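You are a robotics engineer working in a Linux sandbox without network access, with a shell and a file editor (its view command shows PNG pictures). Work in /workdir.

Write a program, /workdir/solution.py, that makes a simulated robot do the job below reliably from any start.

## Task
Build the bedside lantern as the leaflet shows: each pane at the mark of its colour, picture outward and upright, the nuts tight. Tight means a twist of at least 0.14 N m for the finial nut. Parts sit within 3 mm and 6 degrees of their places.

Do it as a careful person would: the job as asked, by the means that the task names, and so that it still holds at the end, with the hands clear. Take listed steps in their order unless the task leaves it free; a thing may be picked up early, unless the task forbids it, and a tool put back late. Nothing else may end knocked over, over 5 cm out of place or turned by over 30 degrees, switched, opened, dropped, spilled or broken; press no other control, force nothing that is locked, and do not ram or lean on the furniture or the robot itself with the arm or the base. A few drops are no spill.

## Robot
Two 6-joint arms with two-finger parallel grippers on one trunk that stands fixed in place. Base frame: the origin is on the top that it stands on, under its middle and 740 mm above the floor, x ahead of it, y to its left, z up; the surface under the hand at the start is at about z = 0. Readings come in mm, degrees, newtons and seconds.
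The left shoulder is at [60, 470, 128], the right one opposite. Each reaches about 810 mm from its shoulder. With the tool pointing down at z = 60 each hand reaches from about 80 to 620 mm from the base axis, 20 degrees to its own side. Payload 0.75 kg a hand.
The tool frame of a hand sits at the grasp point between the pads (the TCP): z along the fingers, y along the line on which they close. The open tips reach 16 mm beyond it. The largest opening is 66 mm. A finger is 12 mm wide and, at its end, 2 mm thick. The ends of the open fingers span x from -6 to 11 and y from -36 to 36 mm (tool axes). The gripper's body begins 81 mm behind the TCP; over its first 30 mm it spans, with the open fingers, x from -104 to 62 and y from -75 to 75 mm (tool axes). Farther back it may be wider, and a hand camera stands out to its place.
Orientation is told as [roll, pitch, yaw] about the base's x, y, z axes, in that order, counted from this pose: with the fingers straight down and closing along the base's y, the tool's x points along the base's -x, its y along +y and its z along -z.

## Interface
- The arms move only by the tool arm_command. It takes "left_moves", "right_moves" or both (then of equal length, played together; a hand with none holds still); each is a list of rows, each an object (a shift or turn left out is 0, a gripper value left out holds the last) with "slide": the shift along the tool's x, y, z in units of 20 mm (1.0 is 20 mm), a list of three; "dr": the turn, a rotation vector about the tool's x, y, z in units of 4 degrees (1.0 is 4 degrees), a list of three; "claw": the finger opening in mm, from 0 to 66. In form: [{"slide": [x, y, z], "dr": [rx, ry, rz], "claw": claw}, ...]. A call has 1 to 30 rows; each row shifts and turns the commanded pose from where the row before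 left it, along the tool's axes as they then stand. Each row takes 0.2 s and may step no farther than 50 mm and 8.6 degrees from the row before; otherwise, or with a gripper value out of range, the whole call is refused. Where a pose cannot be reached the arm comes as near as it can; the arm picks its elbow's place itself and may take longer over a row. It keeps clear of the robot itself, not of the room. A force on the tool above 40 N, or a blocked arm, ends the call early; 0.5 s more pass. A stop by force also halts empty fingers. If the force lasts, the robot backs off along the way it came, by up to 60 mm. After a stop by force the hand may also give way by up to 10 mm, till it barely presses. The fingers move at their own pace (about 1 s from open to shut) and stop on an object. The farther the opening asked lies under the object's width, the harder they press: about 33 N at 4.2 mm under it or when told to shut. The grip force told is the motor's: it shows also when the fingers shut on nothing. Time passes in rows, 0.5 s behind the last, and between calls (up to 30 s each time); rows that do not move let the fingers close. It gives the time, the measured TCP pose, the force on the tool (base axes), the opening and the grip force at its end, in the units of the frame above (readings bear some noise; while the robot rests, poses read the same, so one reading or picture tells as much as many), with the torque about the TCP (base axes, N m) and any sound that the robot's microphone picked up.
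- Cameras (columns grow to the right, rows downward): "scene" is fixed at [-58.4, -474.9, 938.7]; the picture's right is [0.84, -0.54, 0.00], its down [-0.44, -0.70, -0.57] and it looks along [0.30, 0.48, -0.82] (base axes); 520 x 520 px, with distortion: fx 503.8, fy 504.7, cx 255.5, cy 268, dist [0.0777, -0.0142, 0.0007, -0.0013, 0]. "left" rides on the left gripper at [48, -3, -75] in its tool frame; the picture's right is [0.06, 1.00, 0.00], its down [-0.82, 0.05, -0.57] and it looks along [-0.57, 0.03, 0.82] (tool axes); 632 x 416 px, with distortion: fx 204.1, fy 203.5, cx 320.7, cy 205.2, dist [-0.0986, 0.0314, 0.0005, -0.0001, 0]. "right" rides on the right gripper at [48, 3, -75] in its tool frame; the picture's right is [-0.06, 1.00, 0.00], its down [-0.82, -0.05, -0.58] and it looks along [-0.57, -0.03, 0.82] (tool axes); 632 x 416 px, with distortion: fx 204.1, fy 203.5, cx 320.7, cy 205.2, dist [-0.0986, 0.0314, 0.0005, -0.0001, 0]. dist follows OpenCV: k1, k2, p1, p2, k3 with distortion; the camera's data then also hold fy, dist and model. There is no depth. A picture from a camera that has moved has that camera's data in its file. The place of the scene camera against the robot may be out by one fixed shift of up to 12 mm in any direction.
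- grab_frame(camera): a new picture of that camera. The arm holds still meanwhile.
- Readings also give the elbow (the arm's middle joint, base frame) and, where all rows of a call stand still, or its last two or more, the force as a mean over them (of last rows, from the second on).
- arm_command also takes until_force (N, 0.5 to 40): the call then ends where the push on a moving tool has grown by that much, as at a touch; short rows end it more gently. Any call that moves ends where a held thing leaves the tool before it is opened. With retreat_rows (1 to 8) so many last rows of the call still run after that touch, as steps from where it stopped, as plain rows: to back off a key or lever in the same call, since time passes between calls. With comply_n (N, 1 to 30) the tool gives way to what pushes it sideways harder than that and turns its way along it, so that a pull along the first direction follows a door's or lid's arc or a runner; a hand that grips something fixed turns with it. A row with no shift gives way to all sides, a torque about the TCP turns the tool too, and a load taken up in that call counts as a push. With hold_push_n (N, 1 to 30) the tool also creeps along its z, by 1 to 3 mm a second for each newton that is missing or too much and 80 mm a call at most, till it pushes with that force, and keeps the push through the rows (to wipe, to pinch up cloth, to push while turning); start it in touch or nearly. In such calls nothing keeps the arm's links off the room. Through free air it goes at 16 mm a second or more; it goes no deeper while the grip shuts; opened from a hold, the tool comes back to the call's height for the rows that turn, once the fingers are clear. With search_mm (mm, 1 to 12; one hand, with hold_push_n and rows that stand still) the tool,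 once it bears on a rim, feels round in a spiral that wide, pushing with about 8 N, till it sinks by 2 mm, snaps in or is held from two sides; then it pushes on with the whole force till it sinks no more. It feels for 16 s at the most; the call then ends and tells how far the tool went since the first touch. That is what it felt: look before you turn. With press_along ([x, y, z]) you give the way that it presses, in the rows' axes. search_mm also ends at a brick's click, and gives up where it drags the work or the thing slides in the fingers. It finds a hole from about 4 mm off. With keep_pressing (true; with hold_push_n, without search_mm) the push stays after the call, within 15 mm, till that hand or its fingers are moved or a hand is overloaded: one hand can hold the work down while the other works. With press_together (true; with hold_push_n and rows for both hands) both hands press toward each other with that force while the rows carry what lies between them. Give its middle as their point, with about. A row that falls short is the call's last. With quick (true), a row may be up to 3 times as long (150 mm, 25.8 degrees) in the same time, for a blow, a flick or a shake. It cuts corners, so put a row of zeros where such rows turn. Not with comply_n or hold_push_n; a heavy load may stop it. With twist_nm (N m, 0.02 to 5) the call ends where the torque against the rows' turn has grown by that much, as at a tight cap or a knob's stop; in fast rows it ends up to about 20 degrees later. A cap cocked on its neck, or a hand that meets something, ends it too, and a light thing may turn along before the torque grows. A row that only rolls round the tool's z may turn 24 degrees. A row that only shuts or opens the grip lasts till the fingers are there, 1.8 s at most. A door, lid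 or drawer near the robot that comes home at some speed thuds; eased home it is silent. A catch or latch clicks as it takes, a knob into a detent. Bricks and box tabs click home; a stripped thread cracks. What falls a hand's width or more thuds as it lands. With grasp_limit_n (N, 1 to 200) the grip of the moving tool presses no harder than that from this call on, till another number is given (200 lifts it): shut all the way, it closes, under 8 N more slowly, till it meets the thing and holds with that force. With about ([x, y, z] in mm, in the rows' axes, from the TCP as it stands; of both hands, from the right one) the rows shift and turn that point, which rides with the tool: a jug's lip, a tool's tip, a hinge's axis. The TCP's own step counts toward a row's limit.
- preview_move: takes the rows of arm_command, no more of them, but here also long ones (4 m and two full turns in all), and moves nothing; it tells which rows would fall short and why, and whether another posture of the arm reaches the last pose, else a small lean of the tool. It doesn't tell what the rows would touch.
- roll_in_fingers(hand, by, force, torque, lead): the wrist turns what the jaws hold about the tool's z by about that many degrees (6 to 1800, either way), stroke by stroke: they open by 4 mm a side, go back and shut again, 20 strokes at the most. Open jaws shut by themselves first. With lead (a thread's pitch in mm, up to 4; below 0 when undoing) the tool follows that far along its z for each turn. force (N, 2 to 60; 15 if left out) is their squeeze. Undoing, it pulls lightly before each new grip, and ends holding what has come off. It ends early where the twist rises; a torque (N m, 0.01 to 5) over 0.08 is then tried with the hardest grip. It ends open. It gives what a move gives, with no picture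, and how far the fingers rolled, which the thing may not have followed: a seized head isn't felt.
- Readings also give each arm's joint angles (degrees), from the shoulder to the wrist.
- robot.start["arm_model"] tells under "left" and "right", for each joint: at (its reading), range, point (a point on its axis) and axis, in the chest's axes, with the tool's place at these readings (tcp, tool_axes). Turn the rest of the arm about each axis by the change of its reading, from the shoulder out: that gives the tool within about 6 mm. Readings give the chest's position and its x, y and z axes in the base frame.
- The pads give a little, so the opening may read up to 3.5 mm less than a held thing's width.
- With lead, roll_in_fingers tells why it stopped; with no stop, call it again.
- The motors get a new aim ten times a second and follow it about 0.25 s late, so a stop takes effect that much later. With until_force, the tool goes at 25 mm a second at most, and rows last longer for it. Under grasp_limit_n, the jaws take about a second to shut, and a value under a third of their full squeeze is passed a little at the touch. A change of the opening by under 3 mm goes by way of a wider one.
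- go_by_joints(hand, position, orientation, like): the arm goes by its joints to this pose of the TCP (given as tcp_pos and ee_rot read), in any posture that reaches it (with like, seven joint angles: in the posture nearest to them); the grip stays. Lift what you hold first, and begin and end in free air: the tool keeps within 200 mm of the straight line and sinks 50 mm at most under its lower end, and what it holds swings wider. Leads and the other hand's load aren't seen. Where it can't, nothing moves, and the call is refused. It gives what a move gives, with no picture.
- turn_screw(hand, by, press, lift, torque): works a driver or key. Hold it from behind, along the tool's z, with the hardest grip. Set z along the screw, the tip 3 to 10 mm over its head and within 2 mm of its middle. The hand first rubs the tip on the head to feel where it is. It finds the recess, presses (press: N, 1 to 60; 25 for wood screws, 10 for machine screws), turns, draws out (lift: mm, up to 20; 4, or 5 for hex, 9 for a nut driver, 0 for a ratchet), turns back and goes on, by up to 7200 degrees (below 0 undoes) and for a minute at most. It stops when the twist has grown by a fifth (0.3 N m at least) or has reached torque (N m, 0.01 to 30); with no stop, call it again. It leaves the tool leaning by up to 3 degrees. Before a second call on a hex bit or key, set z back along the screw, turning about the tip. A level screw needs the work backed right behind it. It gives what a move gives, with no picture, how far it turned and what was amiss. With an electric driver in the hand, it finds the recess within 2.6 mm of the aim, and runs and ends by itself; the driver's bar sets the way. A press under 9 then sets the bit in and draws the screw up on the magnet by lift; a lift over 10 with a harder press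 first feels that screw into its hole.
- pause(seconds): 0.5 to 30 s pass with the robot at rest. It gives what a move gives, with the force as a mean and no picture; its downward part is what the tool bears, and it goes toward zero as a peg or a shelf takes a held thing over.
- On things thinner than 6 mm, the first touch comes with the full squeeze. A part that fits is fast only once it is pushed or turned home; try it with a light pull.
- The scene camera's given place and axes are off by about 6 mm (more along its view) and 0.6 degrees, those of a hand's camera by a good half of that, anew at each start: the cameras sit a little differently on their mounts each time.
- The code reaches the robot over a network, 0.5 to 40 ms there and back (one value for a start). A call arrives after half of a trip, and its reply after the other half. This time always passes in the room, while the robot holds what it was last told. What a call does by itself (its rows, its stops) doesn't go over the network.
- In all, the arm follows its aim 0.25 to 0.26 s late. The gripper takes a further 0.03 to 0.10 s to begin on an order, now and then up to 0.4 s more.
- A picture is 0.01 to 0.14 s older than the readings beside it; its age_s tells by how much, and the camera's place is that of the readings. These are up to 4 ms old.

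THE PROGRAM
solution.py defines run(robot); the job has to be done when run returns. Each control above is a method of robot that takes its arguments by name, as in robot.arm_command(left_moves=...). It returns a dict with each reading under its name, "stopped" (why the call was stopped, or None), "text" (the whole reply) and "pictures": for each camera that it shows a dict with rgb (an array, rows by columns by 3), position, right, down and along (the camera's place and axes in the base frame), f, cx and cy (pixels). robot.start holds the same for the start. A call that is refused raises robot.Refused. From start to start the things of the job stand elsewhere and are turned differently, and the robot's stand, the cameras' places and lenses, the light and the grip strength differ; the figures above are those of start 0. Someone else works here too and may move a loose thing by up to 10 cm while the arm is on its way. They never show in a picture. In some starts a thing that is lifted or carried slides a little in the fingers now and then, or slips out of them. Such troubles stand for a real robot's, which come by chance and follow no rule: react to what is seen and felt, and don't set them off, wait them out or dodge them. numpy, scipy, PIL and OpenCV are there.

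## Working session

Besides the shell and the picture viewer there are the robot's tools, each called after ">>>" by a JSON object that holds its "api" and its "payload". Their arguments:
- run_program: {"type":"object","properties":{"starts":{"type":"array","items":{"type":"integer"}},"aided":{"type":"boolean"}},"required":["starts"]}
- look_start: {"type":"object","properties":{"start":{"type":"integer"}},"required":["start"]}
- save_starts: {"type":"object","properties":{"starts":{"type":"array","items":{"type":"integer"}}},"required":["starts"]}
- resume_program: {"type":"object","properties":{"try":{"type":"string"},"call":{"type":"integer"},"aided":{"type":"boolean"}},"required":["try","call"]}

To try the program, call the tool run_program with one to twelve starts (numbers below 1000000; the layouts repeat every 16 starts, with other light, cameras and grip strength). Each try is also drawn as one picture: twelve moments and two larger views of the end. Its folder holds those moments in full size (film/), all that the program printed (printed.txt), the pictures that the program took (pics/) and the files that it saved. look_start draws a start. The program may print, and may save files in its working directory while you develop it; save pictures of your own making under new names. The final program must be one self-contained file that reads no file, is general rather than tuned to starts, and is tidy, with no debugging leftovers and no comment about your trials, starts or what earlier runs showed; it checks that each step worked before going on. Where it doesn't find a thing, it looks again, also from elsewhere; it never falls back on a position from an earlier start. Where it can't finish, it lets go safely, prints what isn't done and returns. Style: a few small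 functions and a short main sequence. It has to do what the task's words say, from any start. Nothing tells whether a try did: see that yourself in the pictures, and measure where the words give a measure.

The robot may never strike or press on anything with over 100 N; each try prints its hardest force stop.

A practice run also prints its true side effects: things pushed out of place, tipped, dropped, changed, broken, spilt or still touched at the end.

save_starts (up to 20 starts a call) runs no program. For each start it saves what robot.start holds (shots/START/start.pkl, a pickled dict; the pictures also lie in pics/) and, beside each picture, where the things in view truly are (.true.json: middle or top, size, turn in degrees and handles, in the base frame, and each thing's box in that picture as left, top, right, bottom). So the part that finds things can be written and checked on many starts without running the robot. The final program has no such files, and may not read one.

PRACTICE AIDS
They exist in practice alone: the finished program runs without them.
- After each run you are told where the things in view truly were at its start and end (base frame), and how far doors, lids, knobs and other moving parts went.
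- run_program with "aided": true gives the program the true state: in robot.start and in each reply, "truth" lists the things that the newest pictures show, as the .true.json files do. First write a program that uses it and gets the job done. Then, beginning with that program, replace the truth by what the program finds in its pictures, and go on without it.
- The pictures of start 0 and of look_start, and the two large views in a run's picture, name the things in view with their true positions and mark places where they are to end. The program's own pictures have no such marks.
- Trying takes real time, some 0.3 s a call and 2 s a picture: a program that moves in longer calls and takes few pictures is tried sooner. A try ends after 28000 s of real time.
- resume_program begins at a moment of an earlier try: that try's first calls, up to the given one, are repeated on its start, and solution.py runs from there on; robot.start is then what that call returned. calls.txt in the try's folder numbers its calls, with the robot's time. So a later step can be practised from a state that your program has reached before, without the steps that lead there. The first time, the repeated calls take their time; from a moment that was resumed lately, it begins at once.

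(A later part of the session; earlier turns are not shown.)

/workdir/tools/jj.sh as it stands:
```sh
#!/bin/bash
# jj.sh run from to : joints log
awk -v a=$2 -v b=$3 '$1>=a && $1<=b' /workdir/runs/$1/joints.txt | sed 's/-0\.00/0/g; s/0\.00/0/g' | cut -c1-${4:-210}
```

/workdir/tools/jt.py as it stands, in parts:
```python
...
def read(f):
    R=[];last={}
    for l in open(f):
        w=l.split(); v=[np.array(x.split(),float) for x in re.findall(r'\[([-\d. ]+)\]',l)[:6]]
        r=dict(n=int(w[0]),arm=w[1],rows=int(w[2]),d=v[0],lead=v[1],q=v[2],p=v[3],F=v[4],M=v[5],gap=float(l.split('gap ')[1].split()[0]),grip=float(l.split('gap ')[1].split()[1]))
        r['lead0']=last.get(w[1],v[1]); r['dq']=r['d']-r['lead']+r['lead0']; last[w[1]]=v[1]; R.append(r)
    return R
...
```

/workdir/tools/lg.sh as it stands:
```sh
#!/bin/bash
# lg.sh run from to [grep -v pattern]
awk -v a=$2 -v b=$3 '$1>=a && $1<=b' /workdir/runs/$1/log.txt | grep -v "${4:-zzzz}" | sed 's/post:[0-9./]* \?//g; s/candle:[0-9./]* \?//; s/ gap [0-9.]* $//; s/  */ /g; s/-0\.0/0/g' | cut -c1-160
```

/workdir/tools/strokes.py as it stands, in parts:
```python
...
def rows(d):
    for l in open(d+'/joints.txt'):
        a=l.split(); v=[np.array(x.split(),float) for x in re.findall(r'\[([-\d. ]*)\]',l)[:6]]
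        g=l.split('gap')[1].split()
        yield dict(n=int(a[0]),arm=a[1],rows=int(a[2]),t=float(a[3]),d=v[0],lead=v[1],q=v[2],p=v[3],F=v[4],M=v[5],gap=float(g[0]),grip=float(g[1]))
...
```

```bash
cd /workdir; grep -h "TURN\|THREAD\|NEW_STROKE" runs/051_start133/log.txt | awk '$1>1120 && $1<1260' | cut -c1-150; n=$(grep -h "TURN" runs/051_start133/log.txt | awk '$12=="-0.10"{print $1}'); tools/jj.sh 051_start133 $((n-8)) $((n+50)) 220 | sed 's/ d \[[^]]*\]//' | cut -c1-170
```

```text
1127 TURN v 0 x 2.1 from 1107 thread 0.58 -> -0.10 twist 0.170
1134 NEW_STROKE l t 1238.9 gap 18.1 [278.1 82.9 176.0] ecc [3.8 0.2 8.6] lean [-0.1 0.0] rod [278.1 79.0] yaw 2.9 [55.0 55.0 146.0 0.0 0.0 90.0] true[
1138 TURN v 0 x 3.8 from 1136 thread -0.10 -> -0.15 twist 0.100
1148 NEW_STROKE l t 1252.0 gap 18.1 [277.7 82.0 179.0] ecc [3.0 -0.2 11.6] lean [-0.2 -0.1] rod [278.1 79.0] yaw 3.0 [55.0 55.0 146.0 0.0 0.0 90.0] tr
1151 TURN v 0 x 4.8 from 1149 thread -0.15 -> -0.20 twist 0.103
1159 NEW_STROKE l t 1263.6 gap 18.1 [278.0 82.1 177.7] ecc [2.9 0.2 10.3] lean [-0.6 0.2] rod [277.9 79.2] yaw 2.9 [55.0 55.0 146.0 0.0 0.0 90.0] true
1164 TURN v 0 x 3.3 from 1161 thread -0.20 -> -0.26 twist 0.113
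1172 NEW_STROKE l t 1275.8 gap 18.4 [277.6 82.3 177.0] ecc [3.0 0.1 9.7] lean [0.3 -0.1] rod [277.8 79.1] yaw 2.9 [55.0 55.0 146.0 0.0 0.0 90.0] true[
1177 TURN v 0 x 3.2 from 1175 thread -0.26 -> -0.30 twist 0.093
1188 NEW_STROKE l t 1291.3 gap 18.1 [277.7 82.3 178.4] ecc [2.8 0.2 11.0] lean [-0.2 -0.6] rod [277.8 79.5] yaw 3.0 [55.0 55.0 146.0 0.0 0.0 90.0] tru
1191 TURN v 0 x 6.1 from 1189 thread -0.30 -> -0.35 twist 0.113
1198 NEW_STROKE l t 1301.2 gap 18.4 [278.0 82.2 178.4] ecc [2.7 -0.0 11.1] lean [-0.1 -0.2] rod [278.2 79.4] yaw 2.8 [55.0 55.0 146.0 0.0 0.0 90.0] tr
1203 TURN v 0 x 4.8 from 1200 thread -0.35 -> -0.41 twist 0.127
1211 NEW_STROKE l t 1313.9 gap 18.5 [277.8 82.9 178.3] ecc [3.2 -0.1 10.9] lean [-0.2 0.3] rod [278.0 79.7] yaw 2.8 [55.0 55.0 146.0 0.0 0.0 90.0] tru
1217 TURN v 0 x 4.2 from 1214 thread -0.41 -> -0.47 twist 0.133
1224 NEW_STROKE l t 1326.3 gap 18.5 [277.5 83.3 177.4] ecc [3.8 -0.1 10.0] lean [0.2 -0.2] rod [278.0 79.4] yaw 2.8 [55.0 55.0 146.0 0.0 0.0 90.0] tru
1230 TURN v 0 x 4.1 from 1226 thread -0.47 -> -0.55 twist 0.160
1119 l 2 1221.9 lead [-0.05 -0.07 0.32 -0.18 0.60 0.48] q [-62 29 65 1 86 20] p [279.3 80.3 175.7] F [3 -6 9] M [-0.11 -0.09 0.04] gap 18.1 25.0
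1120 l 2 1222.8 lead [0.01 -0.02 0.22 0 0.64 0.33] q [-62 29 65 1 86 35] p [278.4 79.9 175.6] F [3 -5 8] M [-0.16 -0.03 0.03] gap 18.1 25.2
1121 l 2 1223.8 lead [0.17 -0.05 0.21 -0.09 0.56 0.39] q [-62 29 65 1 86 50] p [277.6 79.5 175.3] F [-0 0 4] M [-0.29 -0.24 -0.01] gap 18.1 24.8
1122 l 2 1224.9 lead [0.32 -0.05 0.19 -0.15 0.50 0.25] q [-62 29 65 1 86 65] p [276.7 79.1 175.2] F [3 -8 11] M [0.24 0.01 0.01] gap 18.1 24.8
1123 l 2 1225.9 lead [0.29 -0.07 0.21 0.02 0.42 0.51] q [-62 29 65 1 86 80] p [276.3 78.9 175.1] F [2 -6 8] M [0.12 0.09 0.07] gap 18.1 24.9
1124 l 2 1226.8 lead [0.34 -0.10 0.21 0 0.41 0.66] q [-62 29 65 1 86 95] p [276.0 78.6 174.9] F [-1 -2 6] M [-0.03 -0.01 0.08] gap 18.1 25.0
1125 l 2 1227.8 lead [0.27 -0.13 0.20 0.13 0.44 1.18] q [-62 29 65 0 86 109] p [276.1 78.3 174.6] F [1 -6 7] M [0.14 0.05 0.19] gap 18.3 25.3
1126 l 2 1228.7 lead [0.27 -0.15 0.18 0.08 0.42 1.59] q [-62 29 65 1 86 114] p [276.2 78.5 174.4] F [0 -3 8] M [-0.17 -0.02 0.21] gap 18.3 25.4
1127 l 2 1229.6 lead [0.27 -0.14 0.11 0.02 0.45 1.49] q [-62 29 65 1 86 119] p [276.2 78.7 174.1] F [1 -4 7] M [-0.14 0 0.20] gap 18.7 24.7
1128 l 2 1230.6 lead [0.01 -1.19 -0.47 0 -0.01 -0.19] q [-62 29 65 1 86 119] p [276.2 78.6 174.1] F [2 -4 0] M [0.15 0.10 -0.01] gap 18.6 25.4
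1129 l 3 1231.9 lead [0 -1.17 -0.48 0 -0.02 -0.20] q [-62 29 65 1 86 119] p [276.2 78.7 174.2] F [2 -2 1] M [0 0.01 -0.01] gap 35.6 0.0
1130 l 2 1232.9 lead [0.02 -1.50 -0.71 -0.16 0.25 -0.20] q [-62 29 64 1 87 119] p [277.3 77.7 179.1] F [-1 1 -3] M [-0.16 -0.13 0] gap 35.6 0.2
1131 l 14 1236.2 lead [-0.01 -1.41 -0.67 -0.10 0.20 -0.41] q [-62 29 64 1 87 -160] p [276.3 77.5 180.0] F [1 -1 -1] M [0.03 0.05 0] gap 35.6 0.0
1133 l 2 1237.3 lead [-0.08 -1.79 0.02 0.23 -0.12 -0.39] q [-61 29 66 1 86 -159] p [277.8 81.9 176.8] F [4 -8 2] M [0.10 0.10 0.02] gap 35.6 0.2
1134 l 3 1238.9 lead [-0.09 -1.60 -0.40 0.04 0.18 -0.38] q [-61 28 66 1 86 -159] p [278.1 82.9 176.0] F [4 -8 1] M [0.25 0.14 0.04] gap 18.1 24.7
1135 l 1 1239.6 lead [-0.10 -0.80 -0.04 0.04 0.19 -0.39] q [-61 28 66 1 86 -159] p [278.1 83.0 176.0] F [4 -8 7] M [0.12 0.26 0.01] gap 18.1 25.6
1136 l 1 1240.3 lead [-0.12 -0.43 0.01 0.08 0.31 -0.41] q [-61 28 66 1 86 -159] p [278.1 83.0 176.1] F [3 -8 9] M [0.14 0.14 0.07] gap 18.1 24.8
1137 l 2 1241.3 lead [-0.22 -0.46 0.01 0.02 0.25 1.29] q [-61 28 66 1 86 -146] p [278.7 83.8 175.7] F [1 -3 4] M [-0.17 -0.09 0.21] gap 18.9 25.1
1138 l 2 1242.2 lead [-0.36 -0.46 0 0.03 0.20 0.95] q [-61 28 66 1 86 -141] p [279.4 84.5 175.7] F [-0 -0 4] M [-0.21 -0.04 0.15] gap 19.0 25.0
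1139 l 2 1243.2 lead [0 -1.16 -0.52 0 0.02 -0.10] q [-61 28 66 1 86 -141] p [279.4 84.5 175.6] F [-1 -0 0] M [0.10 0.11 0.01] gap 19.0 24.8
1140 l 3 1244.5 lead [0 -1.19 -0.44 0 -0.03 -0.11] q [-61 28 66 1 86 -140] p [279.5 84.4 175.8] F [-1 0 -2] M [-0.08 -0.01 0.05] gap 36.0 0.0
1141 l 2 1245.5 lead [-0.02 -1.15 -0.46 0.02 0.01 -0.52] q [-61 28 66 1 86 -159] p [279.9 84.3 176.0] F [-2 3 -2] M [-0.21 -0.06 -0.03] gap 36.0 0.1
1143 l 1 1246.3 lead [-0.18 -0.57 -0.45 -0.18 -0.13 -0.26] q [-61 28 65 1 86 -160] p [279.9 81.8 180.4] F [-4 6 -2] M [-0.20 -0.04 -0.04] gap 36.0 0.1
1144 l 2 1247.3 lead [-0.30 -0.35 -0.16 -0.08 0.04 -0.38] q [-61 28 66 1 86 -160] p [277.8 83.5 175.3] F [1 -2 2] M [0.19 0.05 -0.01] gap 36.0 0.1
1145 l 2 1248.2 lead [-0.42 -0.44 -0.83 0.27 0.11 -0.51] q [-61 28 66 1 86 -160] p [278.5 81.5 177.8] F [-3 6 -2] M [-0.14 -0.04 0.03] gap 36.0 0.1
1146 l 3 1249.4 lead [-0.21 -0.33 -0.77 -0.09 0.22 -0.09] q [-62 28 66 1 86 -161] p [277.9 81.3 179.0] F [-0 0 0] M [0.10 0 0] gap 36.0 0.0
1147 l 3 1250.5 lead [-0.22 -0.41 -0.65 0.04 -0.01 -0.05] q [-62 28 65 1 86 -160] p [277.3 81.9 179.0] F [-3 6 -3] M [-0.16 -0.18 0] gap 36.0 0.1
1148 l 3 1252.0 lead [-0.17 -0.45 -0.59 -0.18 -0.05 -0.09] q [-62 28 65 1 86 -160] p [277.7 82.0 179.0] F [-4 6 -0] M [-0.16 -0.10 -0.03] gap 18.1 25.0
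1149 l 1 1252.8 lead [-0.18 0.44 -0.18 -0.18 -0.04 -0.09] q [-62 28 65 1 86 -160] p [277.7 82.1 179.0] F [-3 6 8] M [-0.14 0.06 -0.05] gap 18.1 24.9
1150 l 2 1253.9 lead [-0.28 0.02 0.06 -0.19 -0.18 0.90] q [-61 29 65 1 86 -146] p [278.6 81.9 177.0] F [-3 6 6] M [-0.12 -0.07 0.18] gap 18.8 24.8
1151 l 2 1255.0 lead [-0.27 0 0.04 -0.28 -0.12 1.11] q [-61 29 65 1 86 -142] p [278.9 82.0 176.7] F [0 0 7] M [0.16 0.14 0.19] gap 18.9 25.3
1152 l 3 1256.1 lead [0.01 -1.18 -0.48 0 0 -0.19] q [-61 29 65 1 86 -141] p [278.9 81.9 176.7] F [-1 1 -2] M [-0.06 -0.05 0.02] gap 18.9 25.3
1153 l 3 1257.5 lead [-0.03 -1.15 -0.48 0.06 0.05 -0.23] q [-61 29 65 1 86 -141] p [279.0 81.8 176.9] F [-1 2 -1] M [-0.06 0.05 0.03] gap 35.9 0.1
1154 l 2 1258.5 lead [-0.04 -1.09 -0.50 -0.11 0 -0.58] q [-61 29 65 1 86 -159] p [279.7 82.2 177.3] F [-2 3 -3] M [-0.18 -0.03 -0.03] gap 35.9 0.1
1156 l 3 1259.8 lead [-0.04 -1.11 -0.41 -0.11 0.12 -0.17] q [-61 29 65 1 86 -160] p [278.8 80.9 177.6] F [2 -2 1] M [0.26 0.06 0] gap 35.9 0.1
1157 l 3 1260.9 lead [-0.04 -1.14 -0.34 -0.16 0.23 -0.08] q [-61 29 65 1 87 -160] p [278.5 81.4 177.7] F [0 0 -1] M [-0.19 -0.14 -0.02] gap 35.9 0.0
1158 l 3 1262.0 lead [0.01 -1.13 -0.35 -0.31 0.28 0.23] q [-61 29 65 1 87 -160] p [278.0 81.9 177.7] F [0 1 -1] M [-0.19 -0.09 0.07] gap 35.9 0.1
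1159 l 3 1263.6 lead [-0.04 -1.11 -0.37 -0.22 0.26 -0.23] q [-61 29 65 1 87 -159] p [278.0 82.1 177.7] F [1 -2 0] M [-0.08 0 -0.01] gap 18.1 25.1
1160 l 1 1264.3 lead [-0.04 -0.28 0.04 -0.22 0.26 -0.23] q [-61 29 65 1 87 -159] p [278.0 82.1 177.7] F [-1 4 3] M [-0.27 -0.08 0] gap 18.1 24.6
1161 l 1 1265.0 lead [-0.08 0.30 0.39 -0.12 0.21 -0.28] q [-61 29 65 1 87 -159] p [278.0 82.1 177.7] F [-2 4 9] M [-0.19 -0.20 -0.03] gap 18.1 24.8
1162 l 2 1266.0 lead [-0.24 0.09 0.32 -0.07 0.21 1.26] q [-61 29 65 1 87 -146] p [278.7 82.8 175.7] F [2 -2 8] M [0.10 -0.03 0.16] gap 18.9 25.0
1163 l 2 1266.9 lead [-0.32 0.06 0.32 -0.07 0.23 1.08] q [-61 29 65 1 87 -141] p [279.3 83.0 175.5] F [1 -4 10] M [0.11 0.11 0.13] gap 19.0 24.6
1164 l 2 1267.9 lead [-0.40 0.08 0.24 -0.07 0.30 0.90] q [-61 29 65 1 87 -135] p [279.7 83.5 175.2] F [3 -4 9] M [0.13 0.09 0.14] gap 19.1 25.1
1165 l 3 1269.0 lead [0.01 -1.16 -0.57 0 0.06 -0.19] q [-61 29 65 1 87 -135] p [279.6 83.5 174.9] F [-0 1 -0] M [-0.03 -0.03 0] gap 19.1 25.1
1166 l 3 1270.3 lead [0.02 -1.18 -0.51 0 0.02 -0.18] q [-61 29 65 1 87 -135] p [279.6 83.4 175.1] F [-1 0 -1] M [-0.02 -0.04 0.03] gap 36.1 0.1
1167 l 3 1271.5 lead [0.02 -1.19 -0.45 -0.15 -0.03 -0.55] q [-61 29 65 1 87 -159] p [280.4 83.4 175.3] F [-2 3 -2] M [-0.14 -0.12 0] gap 36.1 0.0
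1169 l 1 1272.3 lead [-0.34 -1.83 -0.12 -0.09 -0.14 -0.48] q [-61 28 66 1 86 -160] p [279.9 83.4 176.6] F [5 -9 2] M [0.17 0.10 0.01] gap 36.1 0.1
1170 l 1 1273.1 lead [-0.31 -1.67 -0.50 -0.12 0.18 -0.44] q [-61 28 66 1 85 -160] p [277.7 82.8 176.6] F [5 -9 2] M [0.21 0.11 0] gap 36.1 0.0
1171 l 3 1274.2 lead [-0.27 -1.61 -0.52 -0.16 0.23 -0.09] q [-61 28 66 1 85 -161] p [277.4 82.2 176.9] F [4 -6 1] M [0.21 0 0] gap 36.1 0.1
1172 l 3 1275.8 lead [-0.30 -1.61 -0.51 -0.16 0.22 -0.32] q [-61 28 66 1 85 -160] p [277.6 82.3 177.0] F [4 -7 0] M [0.21 0.11 0.03] gap 18.4 24.9
1173 l 1 1276.5 lead [-0.30 -0.78 -0.09 -0.16 0.22 -0.32] q [-61 28 66 1 85 -160] p [277.6 82.3 177.0] F [1 -1 1] M [0.01 0 -0.02] gap 18.1 25.0
1174 l 1 1277.2 lead [-0.30 -0.02 0.25 -0.16 0.22 -0.33] q [-61 28 66 1 85 -160] p [277.6 82.4 177.0] F [0 0 8] M [-0.12 -0.06 -0.04] gap 18.1 25.2
1175 l 1 1278.2 lead [-0.32 0.36 0.16 -0.09 0.48 -0.35] q [-61 28 67 1 85 -160] p [277.5 82.4 177.0] F [2 -1 9] M [-0.28 -0.06 -0.01] gap 18.1 24.5
1176 l 2 1279.1 lead [-0.36 0.09 0.26 -0.35 0.35 1.23] q [-61 28 66 1 85 -147] p [278.4 82.9 175.5] F [-0 1 7] M [-0.22 -0.06 0.21] gap 18.8 25.1
1177 l 2 1280.3 lead [-0.49 0.03 0.26 -0.22 0.31 0.68] q [-61 28 66 1 85 -141] p [278.9 83.3 175.0] F [1 -1 9] M [0.02 0.02 0.13] gap 18.9 24.4
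```

```bash
cd /workdir; tools/jj.sh 051_start141 1174 1312 230 | sed 's/ d \[[^]]* \([^] ]*\)\]/ d6 \1/' | awk '$3==2 || /stopped/' | cut -c1-190; tools/lg.sh 051_start141 1180 1312 | grep "track\|NEW_S" | cut -c1-140
```

```text
1174 l 2 1296.1 d6 15.00 lead [0.19 0.09 0.60 0.03 0.63 0.60] q [-63 29 64 -0 82 65] p [271.3 66.9 174.5] F [2 -4 11] M [-0.19 -0.09 0.01] gap 18.2 26.9
1175 l 2 1297.0 d6 15.00 lead [0.24 0.08 0.60 0.01 0.45 0.52] q [-63 29 64 -0 82 80] p [271.0 67.1 174.4] F [1 -4 10] M [-0.18 -0.02 0.03] gap 18.2 26.9
1176 l 2 1298.0 d6 15.00 lead [0.25 0.08 0.59 -0.01 0.30 0.38] q [-63 29 64 -0 82 95] p [271.0 67.4 174.3] F [1 -3 12] M [-0.18 -0.14 0] gap 18.2 26.7
1177 l 2 1298.9 d6 15.00 lead [0.20 0.04 0.68 0.04 0.07 0.79] q [-63 29 64 -0 82 109] p [271.1 67.6 174.5] F [-0 -0 11] M [-0.22 -0.05 0.05] gap 18.2 27.3
1178 l 2 1300.0 d6 15.00 lead [0.15 0.08 0.60 0.04 0.09 1.01] q [-63 29 64 -0 82 124] p [271.4 67.7 174.4] F [0 1 14] M [-0.03 -0.07 0.10] gap 18.2 27.0
1179 l 2 1301.0 d6 15.00 lead [0.12 0.09 0.55 0.02 0.03 1.58] q [-63 29 64 -0 82 139] p [271.5 67.9 174.2] F [-1 -1 13] M [-0.12 -0.09 0.15] gap 18.2 27.4
1180 l 2 1301.9 d6 5.00 lead [0.08 0.16 0.43 0.05 0.16 1.32] q [-63 29 64 -0 82 144] p [271.6 68.0 174.1] F [-1 -1 12] M [0.12 0.02 0.19] gap 18.2 26.7
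1181 l 2 1302.9 d6 5.00 lead [0.13 0.11 0.48 -0.08 0.06 1.99] q [-63 29 64 -0 82 148] p [271.6 68.1 174.0] F [0 1 10] M [-0.06 0 0.26] gap 18.2 26.7
1182 l 2 1303.8 d6 5.00 lead [0.05 0.16 0.25 0.04 0.29 1.51] q [-63 29 65 -0 82 154] p [271.7 68.2 173.2] F [1 -4 12] M [0.18 0.08 0.23] gap 18.2 26.8
1185 l 2 1307.2 d6 0.01 lead [0.15 -1.53 -0.94 0.03 0.29 0.16] q [-63 29 64 -0 83 153] p [270.8 66.9 177.1] F [0 2 -4] M [-0.10 -0.16 -0.01] gap 36.3 0.0
1188 l 2 1311.9 d6 0.41 lead [0.24 -1.90 0.14 -0.30 -0.08 0.49] q [-62 29 65 -1 82 -160] p [270.3 70.6 175.0] F [5 -9 2] M [0.16 0.03 0.02] gap 36.3 0.1
1194 l 2 1317.8 d6 15.00 lead [-0.13 -0.41 0.42 -0.02 0.12 1.12] q [-62 28 66 -1 82 -146] p [272.7 72.3 175.9] F [-0 -0 5] M [-0.11 -0.04 0.13] gap 19.1 26.7
1195 l 2 1318.8 d6 5.00 lead [-0.18 -0.45 0.43 -0.12 0.08 0.89] q [-62 28 66 -1 82 -140] p [273.2 72.7 175.6] F [2 -2 8] M [0.07 0.06 0.12] gap 18.8 27.2
1196 l 2 1319.7 d6 5.00 lead [-0.33 -0.41 0.35 0.01 0.17 0.53] q [-62 28 66 -1 82 -135] p [273.8 73.0 175.5] F [2 -2 7] M [0.15 -0.05 0.03] gap 18.8 26.8
1197 l 2 1320.6 d6 5.00 lead [-0.33 -0.37 0.27 -0.25 0.24 0.67] q [-62 28 66 -1 81 -130] p [274.4 73.6 175.4] F [3 -3 9] M [0.12 0.05 0.06] gap 18.5 26.8
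1198 l 2 1321.8 d6 5.00 lead [-0.46 -0.47 0.32 -0.13 0.26 0.53] q [-62 28 66 -1 81 -125] p [274.9 73.6 174.9] F [4 -6 8] M [0.17 0.15 0.05] gap 18.2 27.0
1199 l 2 1322.9 d6 5.00 lead [-0.48 -0.50 0.41 -0.23 0.23 1.52] q [-62 28 66 -1 81 -121] p [275.5 73.6 175.2] F [3 -2 11] M [0.06 0.12 0.15] gap 18.2 26.7
1200 l 2 1323.8 d6 5.00 lead [-0.58 -0.45 0.29 -0.23 0.37 1.41] q [-61 28 66 -1 81 -116] p [276.0 74.0 174.9] F [1 -0 2] M [-0.19 0.02 0.16] gap 18.5 26.6
1201 l 2 1324.7 d6 5.00 lead [-0.73 -0.40 0.19 -0.24 0.52 1.56] q [-61 28 66 -1 81 -111] p [277.0 74.6 174.8] F [1 0 3] M [-0.08 0.09 0.18] gap 18.5 27.4
1202 l 2 1325.7 d6 5.00 lead [-0.81 -0.42 0.23 -0.29 0.50 1.78] q [-61 28 66 -1 81 -106] p [277.7 74.9 174.9] F [5 -4 5] M [0 0.14 0.20] gap 18.5 27.2
1203 l 2 1326.6 d6 5.00 lead [-0.82 -0.44 0.28 -0.53 0.36 0.96] q [-61 28 66 -0 81 -100] p [278.3 75.7 174.9] F [2 1 2] M [-0.21 -0.08 0.09] gap 17.8 27.4
1204 l 2 1327.6 d6 5.00 lead [-0.96 -0.47 0.32 -0.45 0.37 1.01] q [-61 28 66 -0 81 -95] p [279.0 75.9 174.9] F [3 0 5] M [-0.08 -0.07 0.11] gap 17.5 27.1
1205 l 2 1328.5 d6 5.00 lead [-1.04 -0.46 0.27 -0.54 0.65 0.82] q [-61 28 66 -0 81 -90] p [280.1 75.8 174.8] F [6 -6 8] M [0.10 0.05 0.10] gap 17.2 27.1
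1206 l 2 1329.5 d6 5.00 lead [-1.14 -0.44 0.22 -0.44 0.65 0.99] q [-61 28 66 -0 81 -85] p [280.3 76.3 174.7] F [3 -1 3] M [-0.01 -0.05 0.14] gap 16.5 26.6
1207 l 2 1330.4 d6 5.00 lead [-1.55 -0.40 0.01 -0.71 0.67 0.49] q [-60 28 66 -0 81 -80] p [283.5 79.1 173.9] F [6 -1 2] M [-0.08 -0.12 0.03] gap 0.0 19.8
1208 l 3 1331.1 d6 -0.29 lead [0 0 0 0 0 0] q [-60 28 66 -0 81 -80] p [283.0 80.3 173.9] F [1 -1 2] M [0.16 0.06 0.02] gap 0.0 19.4 stopped in row 1 (left hand): the held thing left the tool
1210 l 2 1333.8 d6 0.02 lead [-0.05 -0.44 -0.11 0 -0.11 -0.03] q [-60 28 65 -0 82 -80] p [283.6 80.0 178.9] F [-2 3 -3] M [-0.15 -0.01 0.01] gap 36.0 0.1
1214 l 2 1337.8 d6 0.77 lead [0.17 -0.03 0.03 0.08 -0.11 -0.02] q [-62 30 63 -1 82 -161] p [276.9 65.1 176.9] F [-0 -0 0] M [0.11 0.11 0] gap 36.0 0.0
1220 l 2 1344.2 d6 15.00 lead [-0.17 0.69 0.21 0.15 0.14 1.04] q [-62 30 63 -1 83 -147] p [277.0 66.4 176.6] F [-1 -1 7] M [0 0.14 0.12] gap 18.8 27.1
1221 l 2 1345.1 d6 15.00 lead [-0.56 0.61 0.28 -0.05 0.18 0.82] q [-61 30 63 -1 82 -132] p [280.2 67.7 176.4] F [-0 2 4] M [0.11 0.13 0.07] gap 17.5 26.8
1222 l 2 1346.0 d6 15.00 lead [-1.30 0.38 0.34 -0.45 0.10 0.10] q [-60 30 63 -1 83 -116] p [286.4 71.3 174.7] F [2 3 2] M [0.06 -0.08 0.02] gap 0.0 19.9
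1223 l 3 1346.7 d6 -0.03 lead [0 0 0 0 0 0] q [-60 30 63 -1 82 -116] p [286.6 71.5 174.7] F [1 -2 1] M [0.11 0.08 0.03] gap 0.0 21.6 stopped in row 1 (left hand): the held thing left the too
1231 l 2 1354.6 d6 15.00 lead [-0.71 1.13 0.31 -0.14 -0.20 1.98] q [-62 33 58 -1 86 -149] p [281.4 58.9 175.2] F [0 4 10] M [0.01 0 0.28] gap 18.8 26.9
1232 l 2 1355.6 d6 5.00 lead [-0.77 1.15 0.29 -0.30 -0.27 1.83] q [-62 33 58 -1 86 -144] p [282.1 59.7 175.2] F [0 6 8] M [-0.12 -0.07 0.24] gap 18.8 26.9
1235 l 2 1359.2 d6 -16.17 lead [0 -0.65 -0.25 0.05 -0.01 -0.07] q [-62 33 58 -1 86 -160] p [282.4 59.3 181.3] F [1 -2 -1] M [0.12 0.06 0.01] gap 35.6 0.1
1237 l 2 1360.3 d6 -0.24 lead [-0.14 0.18 0.37 -0.02 -0.18 -0.02] q [-62 33 58 -1 86 -160] p [281.1 56.3 180.0] F [1 -2 1] M [0.06 -0.03 0.03] gap 35.6 0.0
1248 l 2 1370.3 d6 15.00 lead [-0.14 1.22 0.66 -0.08 -0.04 1.91] q [-62 34 58 -1 86 -147] p [281.4 55.7 172.7] F [0 1 11] M [0.06 0.08 0.23] gap 18.8 26.5
1249 l 2 1371.2 d6 5.00 lead [-0.26 1.16 0.70 0.02 -0.13 1.59] q [-62 34 58 -1 86 -142] p [281.8 56.1 172.5] F [-2 4 8] M [-0.16 -0.13 0.23] gap 18.8 27.6
1252 l 2 1374.8 d6 -18.25 lead [-0.07 -1.13 0.19 0.07 -0.20 -0.33] q [-62 34 57 -1 86 -160] p [283.2 54.9 176.9] F [4 -6 -1] M [0.03 0.08 0.02] gap 35.6 0.1
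1255 l 2 1376.7 d6 -0.07 lead [-0.20 0.61 -0.85 0.16 0.38 0.04] q [-62 33 58 -1 85 -160] p [280.2 54.7 179.6] F [-4 7 -4] M [-0.11 -0.06 -0.01] gap 35.6 0.1
1260 l 2 1381.7 d6 15.00 lead [-0.12 1.09 0.03 0.01 0.07 1.55] q [-62 33 57 -1 86 -147] p [281.2 54.6 177.3] F [-4 6 5] M [-0.12 -0.09 0.17] gap 18.8 26.8
1261 l 2 1382.7 d6 5.00 lead [-0.13 1.02 0.07 0.01 0.09 1.35] q [-62 34 57 -1 86 -142] p [281.3 54.4 177.0] F [-2 4 6] M [0.02 0.01 0.16] gap 18.8 27.1
1264 l 2 1386.1 d6 -18.41 lead [-0.01 -0.80 -0.18 0 -0.03 -0.34] q [-62 33 57 -1 86 -160] p [282.0 53.9 182.3] F [1 -1 -2] M [0.01 -0.01 0.01] gap 36.0 0.1
1266 l 2 1387.1 d6 0.10 lead [0.09 -0.43 -0.09 -0.08 0.15 0.22] q [-62 33 58 -1 85 -160] p [280.5 54.0 177.4] F [4 -7 1] M [0.01 0.03 -0.01] gap 36.0 0.0
1270 l 2 1391.2 d6 15.00 lead [-0.18 0.52 0.22 0.07 0.04 1.57] q [-62 33 58 -1 85 -146] p [281.3 56.2 176.8] F [-2 2 2] M [-0.01 -0.05 0.24] gap 18.8 27.0
1271 l 2 1392.2 d6 5.00 lead [-0.20 0.46 0.28 0.01 -0.07 1.56] q [-62 33 58 -1 85 -141] p [281.5 56.5 176.6] F [-2 6 2] M [-0.20 -0.01 0.16] gap 18.8 27.0
1274 l 2 1395.7 d6 -18.53 lead [0.12 -0.82 0.17 0.07 -0.40 -0.03] q [-62 33 57 -1 86 -160] p [281.1 55.4 183.5] F [0 0 -2] M [0 0.03 0.02] gap 36.0 0.0
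1283 l 2 1403.4 d6 15.00 lead [-0.08 1.08 0.65 0.11 -0.20 1.76] q [-62 33 58 -2 85 -147] p [281.5 56.3 174.3] F [-3 3 7] M [-0.08 -0.02 0.24] gap 18.8 26.9
1284 l 2 1404.3 d6 5.00 lead [-0.06 0.93 0.75 0.02 -0.28 1.50] q [-62 34 58 -2 86 -141] p [281.6 56.2 173.6] F [-0 1 8] M [0 0.02 0.18] gap 18.8 26.7
1287 l 2 1407.9 d6 -18.50 lead [0.03 -0.88 -0.38 0 -0.08 -0.19] q [-62 33 58 -2 86 -160] p [281.6 56.2 177.1] F [0 -0 -4] M [-0.17 -0.05 -0.05] gap 36.0 0.0
1296 l 2 1416.5 d6 15.00 lead [-0.29 0.96 0.78 -0.11 -0.27 1.56] q [-61 33 58 -2 87 -146] p [282.0 59.9 177.3] F [2 -2 14] M [0.12 0.07 0.18] gap 18.8 27.2
1297 l 2 1417.4 d6 5.00 lead [-0.38 0.93 0.77 -0.14 -0.34 1.58] q [-61 33 58 -2 87 -141] p [282.5 60.5 177.0] F [1 -1 12] M [0.12 0.04 0.21] gap 18.8 26.9
1300 l 2 1421.2 d6 -18.88 lead [0.09 -1.08 -0.05 0.11 -0.10 -0.30] q [-61 33 57 -2 87 -160] p [282.3 59.0 180.6] F [-0 -0 -3] M [-0.12 -0.08 0.01] gap 35.6 0.0
1303 l 2 1422.9 d6 0.01 lead [-0.03 0.51 -0.57 -0.03 0.21 0.21] q [-62 32 58 -1 85 -161] p [281.3 57.2 181.0] F [-4 8 -3] M [-0.15 -0.02 -0.02] gap 35.6 0.1
1304 l 2 1423.9 d6 -0.02 lead [0 0.33 0.58 -0.01 -0.27 0.32] q [-62 32 59 -2 85 -161] p [280.4 56.9 179.0] F [0 -1 2] M [0.10 0.01 -0.03] gap 35.6 0.2
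1307 l 2 1427.2 d6 15.00 lead [-0.23 0.74 0.30 -0.09 0.06 1.92] q [-61 33 59 -1 85 -147] p [281.7 58.4 175.9] F [0 2 4] M [-0.01 -0.01 0.24] gap 18.8 26.6
1308 l 2 1428.1 d6 5.00 lead [-0.26 0.72 0.29 -0.15 0.11 1.70] q [-61 33 59 -1 85 -142] p [282.1 58.5 175.7] F [3 -2 8] M [0.15 0.12 0.22] gap 18.8 27.0
1311 l 2 1431.5 d6 -17.83 lead [0.03 -0.87 -0.36 0.12 0.04 -0.24] q [-61 32 59 -2 85 -160] p [282.1 58.0 179.3] F [2 -4 -1] M [0.05 0.10 0.01] gap 36.0 0.0
1187 track l 0.77 [0.4 -1.3 0 0.0 0 0.6] tilt 1.0
1191 NEW_STROKE l t 1315.5 gap 18.5 [271.9 71.8 177.0] ecc [3.7 0.5 10.1] lean [0.1 0.0] rod [272.2 68.0] yaw -176.6 [-55.0 -55.0 146.0 0 0 
1212 track l 0.84 [-0.8 2.0 0.0 0 -0.1 -3.4] tilt 0.9
1218 NEW_STROKE l t 1342.5 gap 18.2 [275.4 64.7 176.9] ecc [1.9 -0.8 9.8] lean [0.4 0.7] rod [276.7 62.7] yaw 179.9 [-55.0 -55.0 146.0 0 0 -
1226 track l 0.77 [2.3 4.1 -0.3 -1.1 -0.7 -0.2] tilt 0.7
1229 NEW_STROKE l t 1353.0 gap 18.2 [277.5 56.8 177.9] ecc [1.3 1.3 10.9] lean [-0.3 0.1] rod [276.4 55.7] yaw 179.7 [-55.0 -55.0 146.0 0 0 
1236 track l 0.71 [-2.5 2.0 0.5 0.5 -0.1 -1.7] tilt 0.2
1244 NEW_STROKE l t 1367.2 gap 18.2 [280.7 55.9 175.3] ecc [2.8 0.3 8.4] lean [-0.3 -0.1] rod [280.8 53.2] yaw 178.0 [-55.0 -55.0 146.0 0 0 
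1253 track l 0.74 [-1.0 0.9 0.2 0.3 0.0 0.8] tilt 0.1
1258 NEW_STROKE l t 1380.0 gap 18.2 [280.8 55.4 178.5] ecc [1.4 0.2 11.7] lean [-0.3 -0.2] rod [280.8 54.0] yaw 178.8 [-55.0 -55.0 146.0 0 0
1265 track l 0.76 [0.6 0 0.0 0.1 0 -0.4] tilt 0.2
1268 NEW_STROKE l t 1389.6 gap 18.2 [280.1 55.3 177.9] ecc [1.4 -0.4 11.2] lean [-0.2 0] rod [280.7 53.9] yaw 178.4 [-55.0 -55.0 146.0 0 0 -
1275 track l 0.77 [0.2 0 -0.1 0.1 0.0 -0.3] tilt 0.3
1280 NEW_STROKE l t 1401.0 gap 18.2 [280.9 56.1 177.0] ecc [2.2 0.4 10.4] lean [-0.3 0.2] rod [280.8 53.8] yaw 178.1 [-55.0 -55.0 146.0 0 0 
1288 track l 0.74 [-0.4 0.3 0.0 0.0 0.0 0.6] tilt 0.3
1293 NEW_STROKE l t 1414.1 gap 18.2 [280.1 58.7 179.2] ecc [4.6 0.1 12.6] lean [-1.0 0.7] rod [280.5 54.2] yaw 178.7 [-55.0 -55.0 146.0 0 0 
1301 track l 0.74 [-1.0 0.3 0.0 0.0 0.0 0.3] tilt 0.4
1305 NEW_STROKE l t 1425.4 gap 18.2 [280.8 57.4 176.7] ecc [3.1 0.1 10.1] lean [-0.2 0.1] rod [281.2 54.2] yaw 179.0 [-55.0 -55.0 146.0 0 0 
1312 track l 0.70 [0.2 0.4 0.1 0.1 0.0 -0.2] tilt 0.5
```

```bash
cd /workdir; cat tools/strokes.py | head -30; cat > /tmp/tq.py <<'E'
import sys,glob,re; sys.path[:0]=['/workdir/tools']
from strokes import *
np.set_printoptions(precision=3,suppress=True,linewidth=200)
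for d in sorted(glob.glob('/workdir/runs/05[01]_start*')):
    R=list(rows(d))
    for arm in 'lr':
        S=[r for r in R if r['arm']==arm and r['grip']>15 and 16<r['gap']<20 and 4<r['d'][5]<16 and r['p'][2]>160 and np.abs(r['d'][:3]).max()<0.3]
        if len(S)<20: continue
        L=np.array([r['lead'][5] for r in S]); Mz=np.array([r['M'][2] for r in S]); lo=(L<0.9)&(Mz<0.12); hi=(L/7.5+Mz)/2>0.13
        print(d[14:],arm,len(S),'grip %.0f'%np.median([r['grip'] for r in S]),'free lead %.2f+-%.2f M %.3f+-%.3f corr %.2f'%(L[lo].mean(),L[lo].std(),Mz[lo].mean(),Mz[lo].std(),np.corrcoef(L[lo],Mz[lo])[0,1]),'| hi n',hi.sum(),'ratio %.2f'%(L[hi].sum()/Mz[hi].sum()) if hi.any() else '','resid %.3f'%(Mz[hi]-L[hi]/7.5).std() if hi.any() else '')
E
python3 /tmp/tq.py
```

```text
import sys,re,numpy as np
def rows(d):
    for l in open(d+'/joints.txt'):
        a=l.split(); v=[np.array(x.split(),float) for x in re.findall(r'\[([-\d. ]*)\]',l)[:6]]
        g=l.split('gap')[1].split()
        yield dict(n=int(a[0]),arm=a[1],rows=int(a[2]),t=float(a[3]),d=v[0],lead=v[1],q=v[2],p=v[3],F=v[4],M=v[5],gap=float(g[0]),grip=float(g[1]))
if __name__=='__main__':
  R=list(rows(sys.argv[1])); lo,hi=(int(sys.argv[2]),int(sys.argv[3])) if len(sys.argv)>2 else (0,1e9)
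  i=0
  while i<len(R):
    r=R[i]; roll=lambda r:abs(r['d'][:5]).max()<.011 and r['d'][5]>1
    if roll(r) and lo<=r['n']<=hi:
        j=i
        while j<len(R) and roll(R[j]): j+=1
        S=R[i:j]; Mz=[s['M'][2] for s in S]; nx=R[min(j+1,len(R)-1)]
        print(r['n'],r['arm'],len(S),'p0',r['p'].round(),'dp',(S[-1]['p']-r['p']).round(1),'Fz %.0f..%.0f'%(r['F'][2],S[-1]['F'][2]),'gap %.1f..%.1f'%(min(s['gap'] for s in S),max(s['gap'] for s in S)),'Mz med %.2f max %.2f'%(np.median(Mz),max(Mz)),'last',*Mz[-4:],'back',(nx['p']-S[-1]['p']).round())
        i=j
    else: i+=1
050_start114 r 80 grip 33 free lead 0.37+-0.14 M 0.026+-0.028 corr 0.20 | hi n 4 ratio 6.72 resid 0.031
050_start115 l 149 grip 33 free lead 0.42+-0.15 M 0.028+-0.024 corr 0.18 | hi n 8 ratio 7.26 resid 0.018
050_start115 r 140 grip 33 free lead 0.36+-0.14 M 0.030+-0.024 corr 0.21 | hi n 8 ratio 7.17 resid 0.041
050_start116 l 98 grip 32 free lead 0.55+-0.17 M 0.031+-0.027 corr 0.15 | hi n 6 ratio 7.55 resid 0.023
050_start116 r 168 grip 32 free lead 0.48+-0.17 M 0.032+-0.027 corr 0.25 | hi n 9 ratio 7.90 resid 0.031
050_start117 l 55 grip 33 free lead 0.59+-0.18 M 0.030+-0.023 corr 0.29 | hi n 3 ratio 6.75 resid 0.023
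050_start117 r 66 grip 33 free lead 0.60+-0.16 M 0.034+-0.023 corr 0.32 | hi n 3 ratio 6.82 resid 0.018
050_start119 l 122 grip 33 free lead 0.58+-0.15 M 0.031+-0.023 corr 0.24 | hi n 8 ratio 8.33 resid 0.028
050_start119 r 112 grip 33 free lead 0.36+-0.16 M 0.034+-0.028 corr 0.11 | hi n 8 ratio 6.39 resid 0.023
050_start120 l 117 grip 33 free lead -0.11+-0.16 M 0.028+-0.022 corr -0.02 | hi n 7 ratio 4.48 resid 0.018
050_start120 r 182 grip 33 free lead 0.54+-0.17 M 0.028+-0.022 corr -0.04 | hi n 7 ratio 6.81 resid 0.038
050_start121 l 131 grip 33 free lead -0.24+-0.24 M 0.028+-0.025 corr 0.38 | hi n 6 ratio 4.52 resid 0.022
050_start121 r 161 grip 33 free lead 0.51+-0.17 M 0.029+-0.025 corr 0.15 | hi n 8 ratio 7.41 resid 0.026
050_start124 l 112 grip 33 free lead 0.27+-0.18 M 0.035+-0.026 corr 0.47 | hi n 7 ratio 5.98 resid 0.020
050_start124 r 142 grip 33 free lead 0.42+-0.17 M 0.024+-0.023 corr 0.20 | hi n 8 ratio 7.78 resid 0.035
050_start126 r 196 grip 33 free lead 0.55+-0.16 M 0.027+-0.028 corr 0.43 | hi n 47 ratio 7.79 resid 0.032
050_start127 l 129 grip 33 free lead 0.46+-0.16 M 0.030+-0.022 corr 0.05 | hi n 9 ratio 7.26 resid 0.034
050_start127 r 167 grip 33 free lead 0.31+-0.19 M 0.030+-0.020 corr 0.18 | hi n 5 ratio 5.92 resid 0.016
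050_start97 l 310 grip 21 free lead 0.40+-0.18 M 0.027+-0.034 corr 0.19 | hi n 52 ratio 7.51 resid 0.038
051_start130 l 89 grip 33 free lead 0.63+-0.15 M 0.031+-0.022 corr 0.23 | hi n 9 ratio 7.99 resid 0.027
051_start130 r 87 grip 33 free lead 0.21+-0.25 M 0.023+-0.033 corr -0.02 | hi n 7 ratio 6.28 resid 0.032
051_start133 l 114 grip 25 free lead 0.42+-0.18 M 0.031+-0.026 corr 0.32 | hi n 30 ratio 6.99 resid 0.033
051_start133 r 90 grip 25 free lead 0.28+-0.16 M 0.034+-0.024 corr 0.22 | hi n 7 ratio 5.98 resid 0.021
051_start141 l 142 grip 27 free lead 0.61+-0.15 M 0.027+-0.025 corr 0.15 | hi n 46 ratio 8.07 resid 0.025
051_start141 r 106 grip 27 free lead 0.64+-0.15 M 0.025+-0.022 corr 0.10 | hi n 20 ratio 8.38 resid 0.030
```

```bash
cd /workdir; cat > /tmp/tq2.py <<'E'
import sys,glob,re; sys.path[:0]=['/workdir/tools']
from strokes import *
for d in sys.argv[1:]:
    R={r['n']:r for r in rows('/workdir/runs/'+d)}; L=open('/workdir/runs/'+d+'/log.txt').read().split('\n'); ecc=''
    print(d)
    for l in L:
        a=l.split()
        if len(a)>2 and a[1]=='NEW_STROKE': ecc=re.search(r'ecc (\[.*?\])',l)[1]
        if len(a)>2 and a[1]=='TURN' and float(a[-1])>0.06:
            S=[R[n] for n in range(int(a[7])+1,int(a[0])+1) if n in R][-9:]
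            print(' ',a[0],'ecc',ecc,'th',a[11],' '.join('%.0f:%.0f/%.1f'%(r['d'][5],100*(r['M'][2]-.03),r['gap']) for r in S))
E
python3 /tmp/tq2.py 050_start97 051_start133 051_start141 | cut -c1-190
```

```text
050_start97
  1010 ecc [1.8 -0.2 8.6] th -0.95 15:1/18.3 15:11/18.3 5:16/18.4 5:15/18.6 5:17/18.8 5:13/19.1
  1025 ecc [3.9 -0.3 7.9] th -1.09 15:3/19.2 15:6/18.6 15:8/18.5 15:6/16.8 11:2/0.0
  1042 ecc [1.6 0.3 7.9] th -1.23 15:8/18.1 15:0/17.8 15:17/15.9 5:9/15.6 5:-2/13.5
  1062 ecc [2.1 0.1 8.6] th -1.38 15:11/18.8 5:14/18.9 5:9/19.1 5:6/19.1 5:3/19.1 5:2/19.0 5:8/18.7 5:5/18.0 15:24/18.5
  1100 ecc [2.2 -0.3 10.7] th -1.60 5:7/19.1 5:4/19.1 5:6/19.0 5:6/18.7 5:13/18.4 5:13/18.3 5:14/18.6 5:18/18.7 5:10/18.9
  1137 ecc [1.0 -0.2 10.3] th -1.81 5:8/19.1 5:14/19.1 5:1/19.0 5:2/18.7 5:4/18.5 5:24/18.3 5:11/18.7 5:17/18.8 5:13/19.0
  1457 ecc [2.6 -0.3 7.6] th -1.42 15:5/19.2 15:6/18.6 15:8/18.7 15:3/19.0 15:5/17.8 15:-1/0.0
  1562 ecc [2.6 -0.3 7.6] th 1.33 45:18/18.9 5:18/19.0 5:19/19.0 5:13/18.8 5:16/18.4 5:13/18.1 5:24/17.9 5:14/17.5 5:29/17.1
  1803 ecc [2.7 -0.1 6.8] th -0.13 15:1/18.6 15:1/18.6 15:2/18.6 15:3/18.6 15:1/18.1 15:11/17.9 5:16/17.9 5:15/17.9 5:11/17.9
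  1819 ecc [2.6 -0.3 6.7] th -0.20 15:10/18.1 5:15/17.9 5:22/17.9 5:25/17.9
  2186 ecc [0.3 0.3 8.8] th 1.77 15:-5/18.6 15:-8/18.6 15:-2/18.6 15:0/18.5 15:2/18.3 15:16/18.7 5:12/18.9
  2197 ecc [3.2 0.0 6.2] th 1.56 45:26/18.0 45:7/17.3
  2217 ecc [3.0 -1.3 6.7] th 1.33 45:-2/19.0 15:17/18.5 5:11/18.8 5:11/18.9 5:10/19.0 5:4/18.6 5:11/18.1 5:2/16.5 5:8/16.3
  2266 ecc [3.0 -1.3 6.7] th 1.49 15:18/18.0 5:22/18.1 5:16/18.4
051_start133
  926 ecc [0.5 -0.3 10.1] th -0.19 15:0/18.1 15:2/18.1 15:5/18.1 15:1/18.1 15:11/18.1 5:18/18.1 5:16/18.1 5:19/18.3 5:24/18.1
  1127 ecc [2.4 -0.2 8.4] th -0.10 15:1/18.1 15:0/18.1 15:-4/18.1 15:-2/18.1 15:4/18.1 15:5/18.1 15:16/18.3 5:18/18.3 5:17/18.7
  1138 ecc [3.8 0.2 8.6] th -0.15 15:18/18.9 5:12/19.0
  1151 ecc [3.0 -0.2 11.6] th -0.20 15:15/18.8 5:16/18.9
  1164 ecc [2.9 0.2 10.3] th -0.26 15:13/18.9 5:10/19.0 5:11/19.1
  1177 ecc [3.0 0.1 9.7] th -0.30 15:18/18.8 5:10/18.9
  1191 ecc [2.8 0.2 11.0] th -0.35 15:18/18.8 5:16/18.9
  1203 ecc [2.7 -0.0 11.1] th -0.41 15:13/18.8 5:12/18.9 5:13/19.1
  1217 ecc [3.2 -0.1 10.9] th -0.47 15:15/18.7 5:14/18.9 5:11/19.1
  1230 ecc [3.8 -0.1 10.0] th -0.55 15:18/18.8 5:15/18.9 5:15/19.0 5:11/19.1
  1403 ecc [1.2 -0.3 8.9] th -0.14 15:-3/18.1 15:0/18.1 15:1/18.1 15:-2/18.1 15:6/18.1 15:8/18.1 15:17/18.1 5:23/18.1 5:20/18.3
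  1616 ecc [0.7 0.3 8.2] th -0.16 15:-3/18.1 15:0/18.1 15:-1/18.1 15:6/18.1 15:15/18.1 5:22/18.1 5:16/18.3 5:14/18.6 5:20/18.9
  1634 ecc [3.6 0.1 11.6] th -0.29 15:7/19.1 15:7/18.6 15:15/18.6 5:24/18.7 5:19/18.7
051_start141
  924 ecc [0.6 -0.9 8.8] th -0.18 15:-4/18.2 15:1/18.2 15:1/18.2 15:0/18.2 15:11/18.2 5:17/18.2 5:18/18.2 5:20/18.2 4:18/18.2
  1182 ecc [0.9 0.0 9.6] th -0.18 15:-2/18.2 15:0/18.2 15:-3/18.2 15:2/18.2 15:7/18.2 15:12/18.2 5:16/18.2 5:23/18.2 5:20/18.2
  1207 ecc [3.7 0.5 10.1] th -0.37 5:12/18.2 5:13/18.5 5:15/18.5 5:17/18.5 5:6/17.8 5:8/17.5 5:7/17.2 5:11/16.5 5:0/0.0
  1232 ecc [1.3 1.3 10.9] th -0.53 15:25/18.8 5:21/18.8
  1249 ecc [2.8 0.3 8.4] th -0.58 15:20/18.8 5:20/18.8
  1261 ecc [1.4 0.2 11.7] th -0.62 15:14/18.8 5:13/18.8
  1271 ecc [1.4 -0.4 11.2] th -0.67 15:21/18.8 5:13/18.8
  1284 ecc [2.2 0.4 10.4] th -0.72 15:21/18.8 5:15/18.8
  1297 ecc [4.6 0.1 12.6] th -0.77 15:15/18.8 5:18/18.8
  1308 ecc [3.1 0.1 10.1] th -0.82 15:21/18.8 5:19/18.8
  1350 ecc [3.1 -0.1 15.0] th -0.87 15:26/18.5 5:24/18.5
  1365 ecc [2.3 0.3 10.1] th -0.94 15:18/18.5 5:20/18.5 5:16/18.8 5:11/19.1
  1381 ecc [2.5 0.2 11.2] th -1.04 15:15/18.5 5:18/18.5 5:18/18.8 5:13/18.8 5:9/18.8 5:7/18.8
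  1398 ecc [2.8 0.4 12.1] th -1.11 15:16/18.5 5:16/18.5 5:17/18.8 5:14/19.1
  1411 ecc [3.0 -0.8 11.7] th -1.17 15:23/18.2 5:18/18.5 5:18/18.8
  1620 ecc [0.4 -0.5 10.9] th -0.27 5:17/18.5 5:19/18.5 5:18/18.5 5:15/18.8 5:3/18.5 5:-2/18.2 5:9/17.8 5:-3/16.8 5:2/0.0
  1688 ecc [0.4 -0.3 8.3] th -0.44 15:18/18.5 5:18/18.8 5:12/19.1
  1699 ecc [2.3 -0.6 9.5] th -0.50 15:22/18.5 5:21/18.5 5:18/18.8
  1919 ecc [0.1 0.4 9.4] th -0.25 15:11/18.2 5:11/18.2 5:17/18.2 5:25/18.2 5:21/18.5
```

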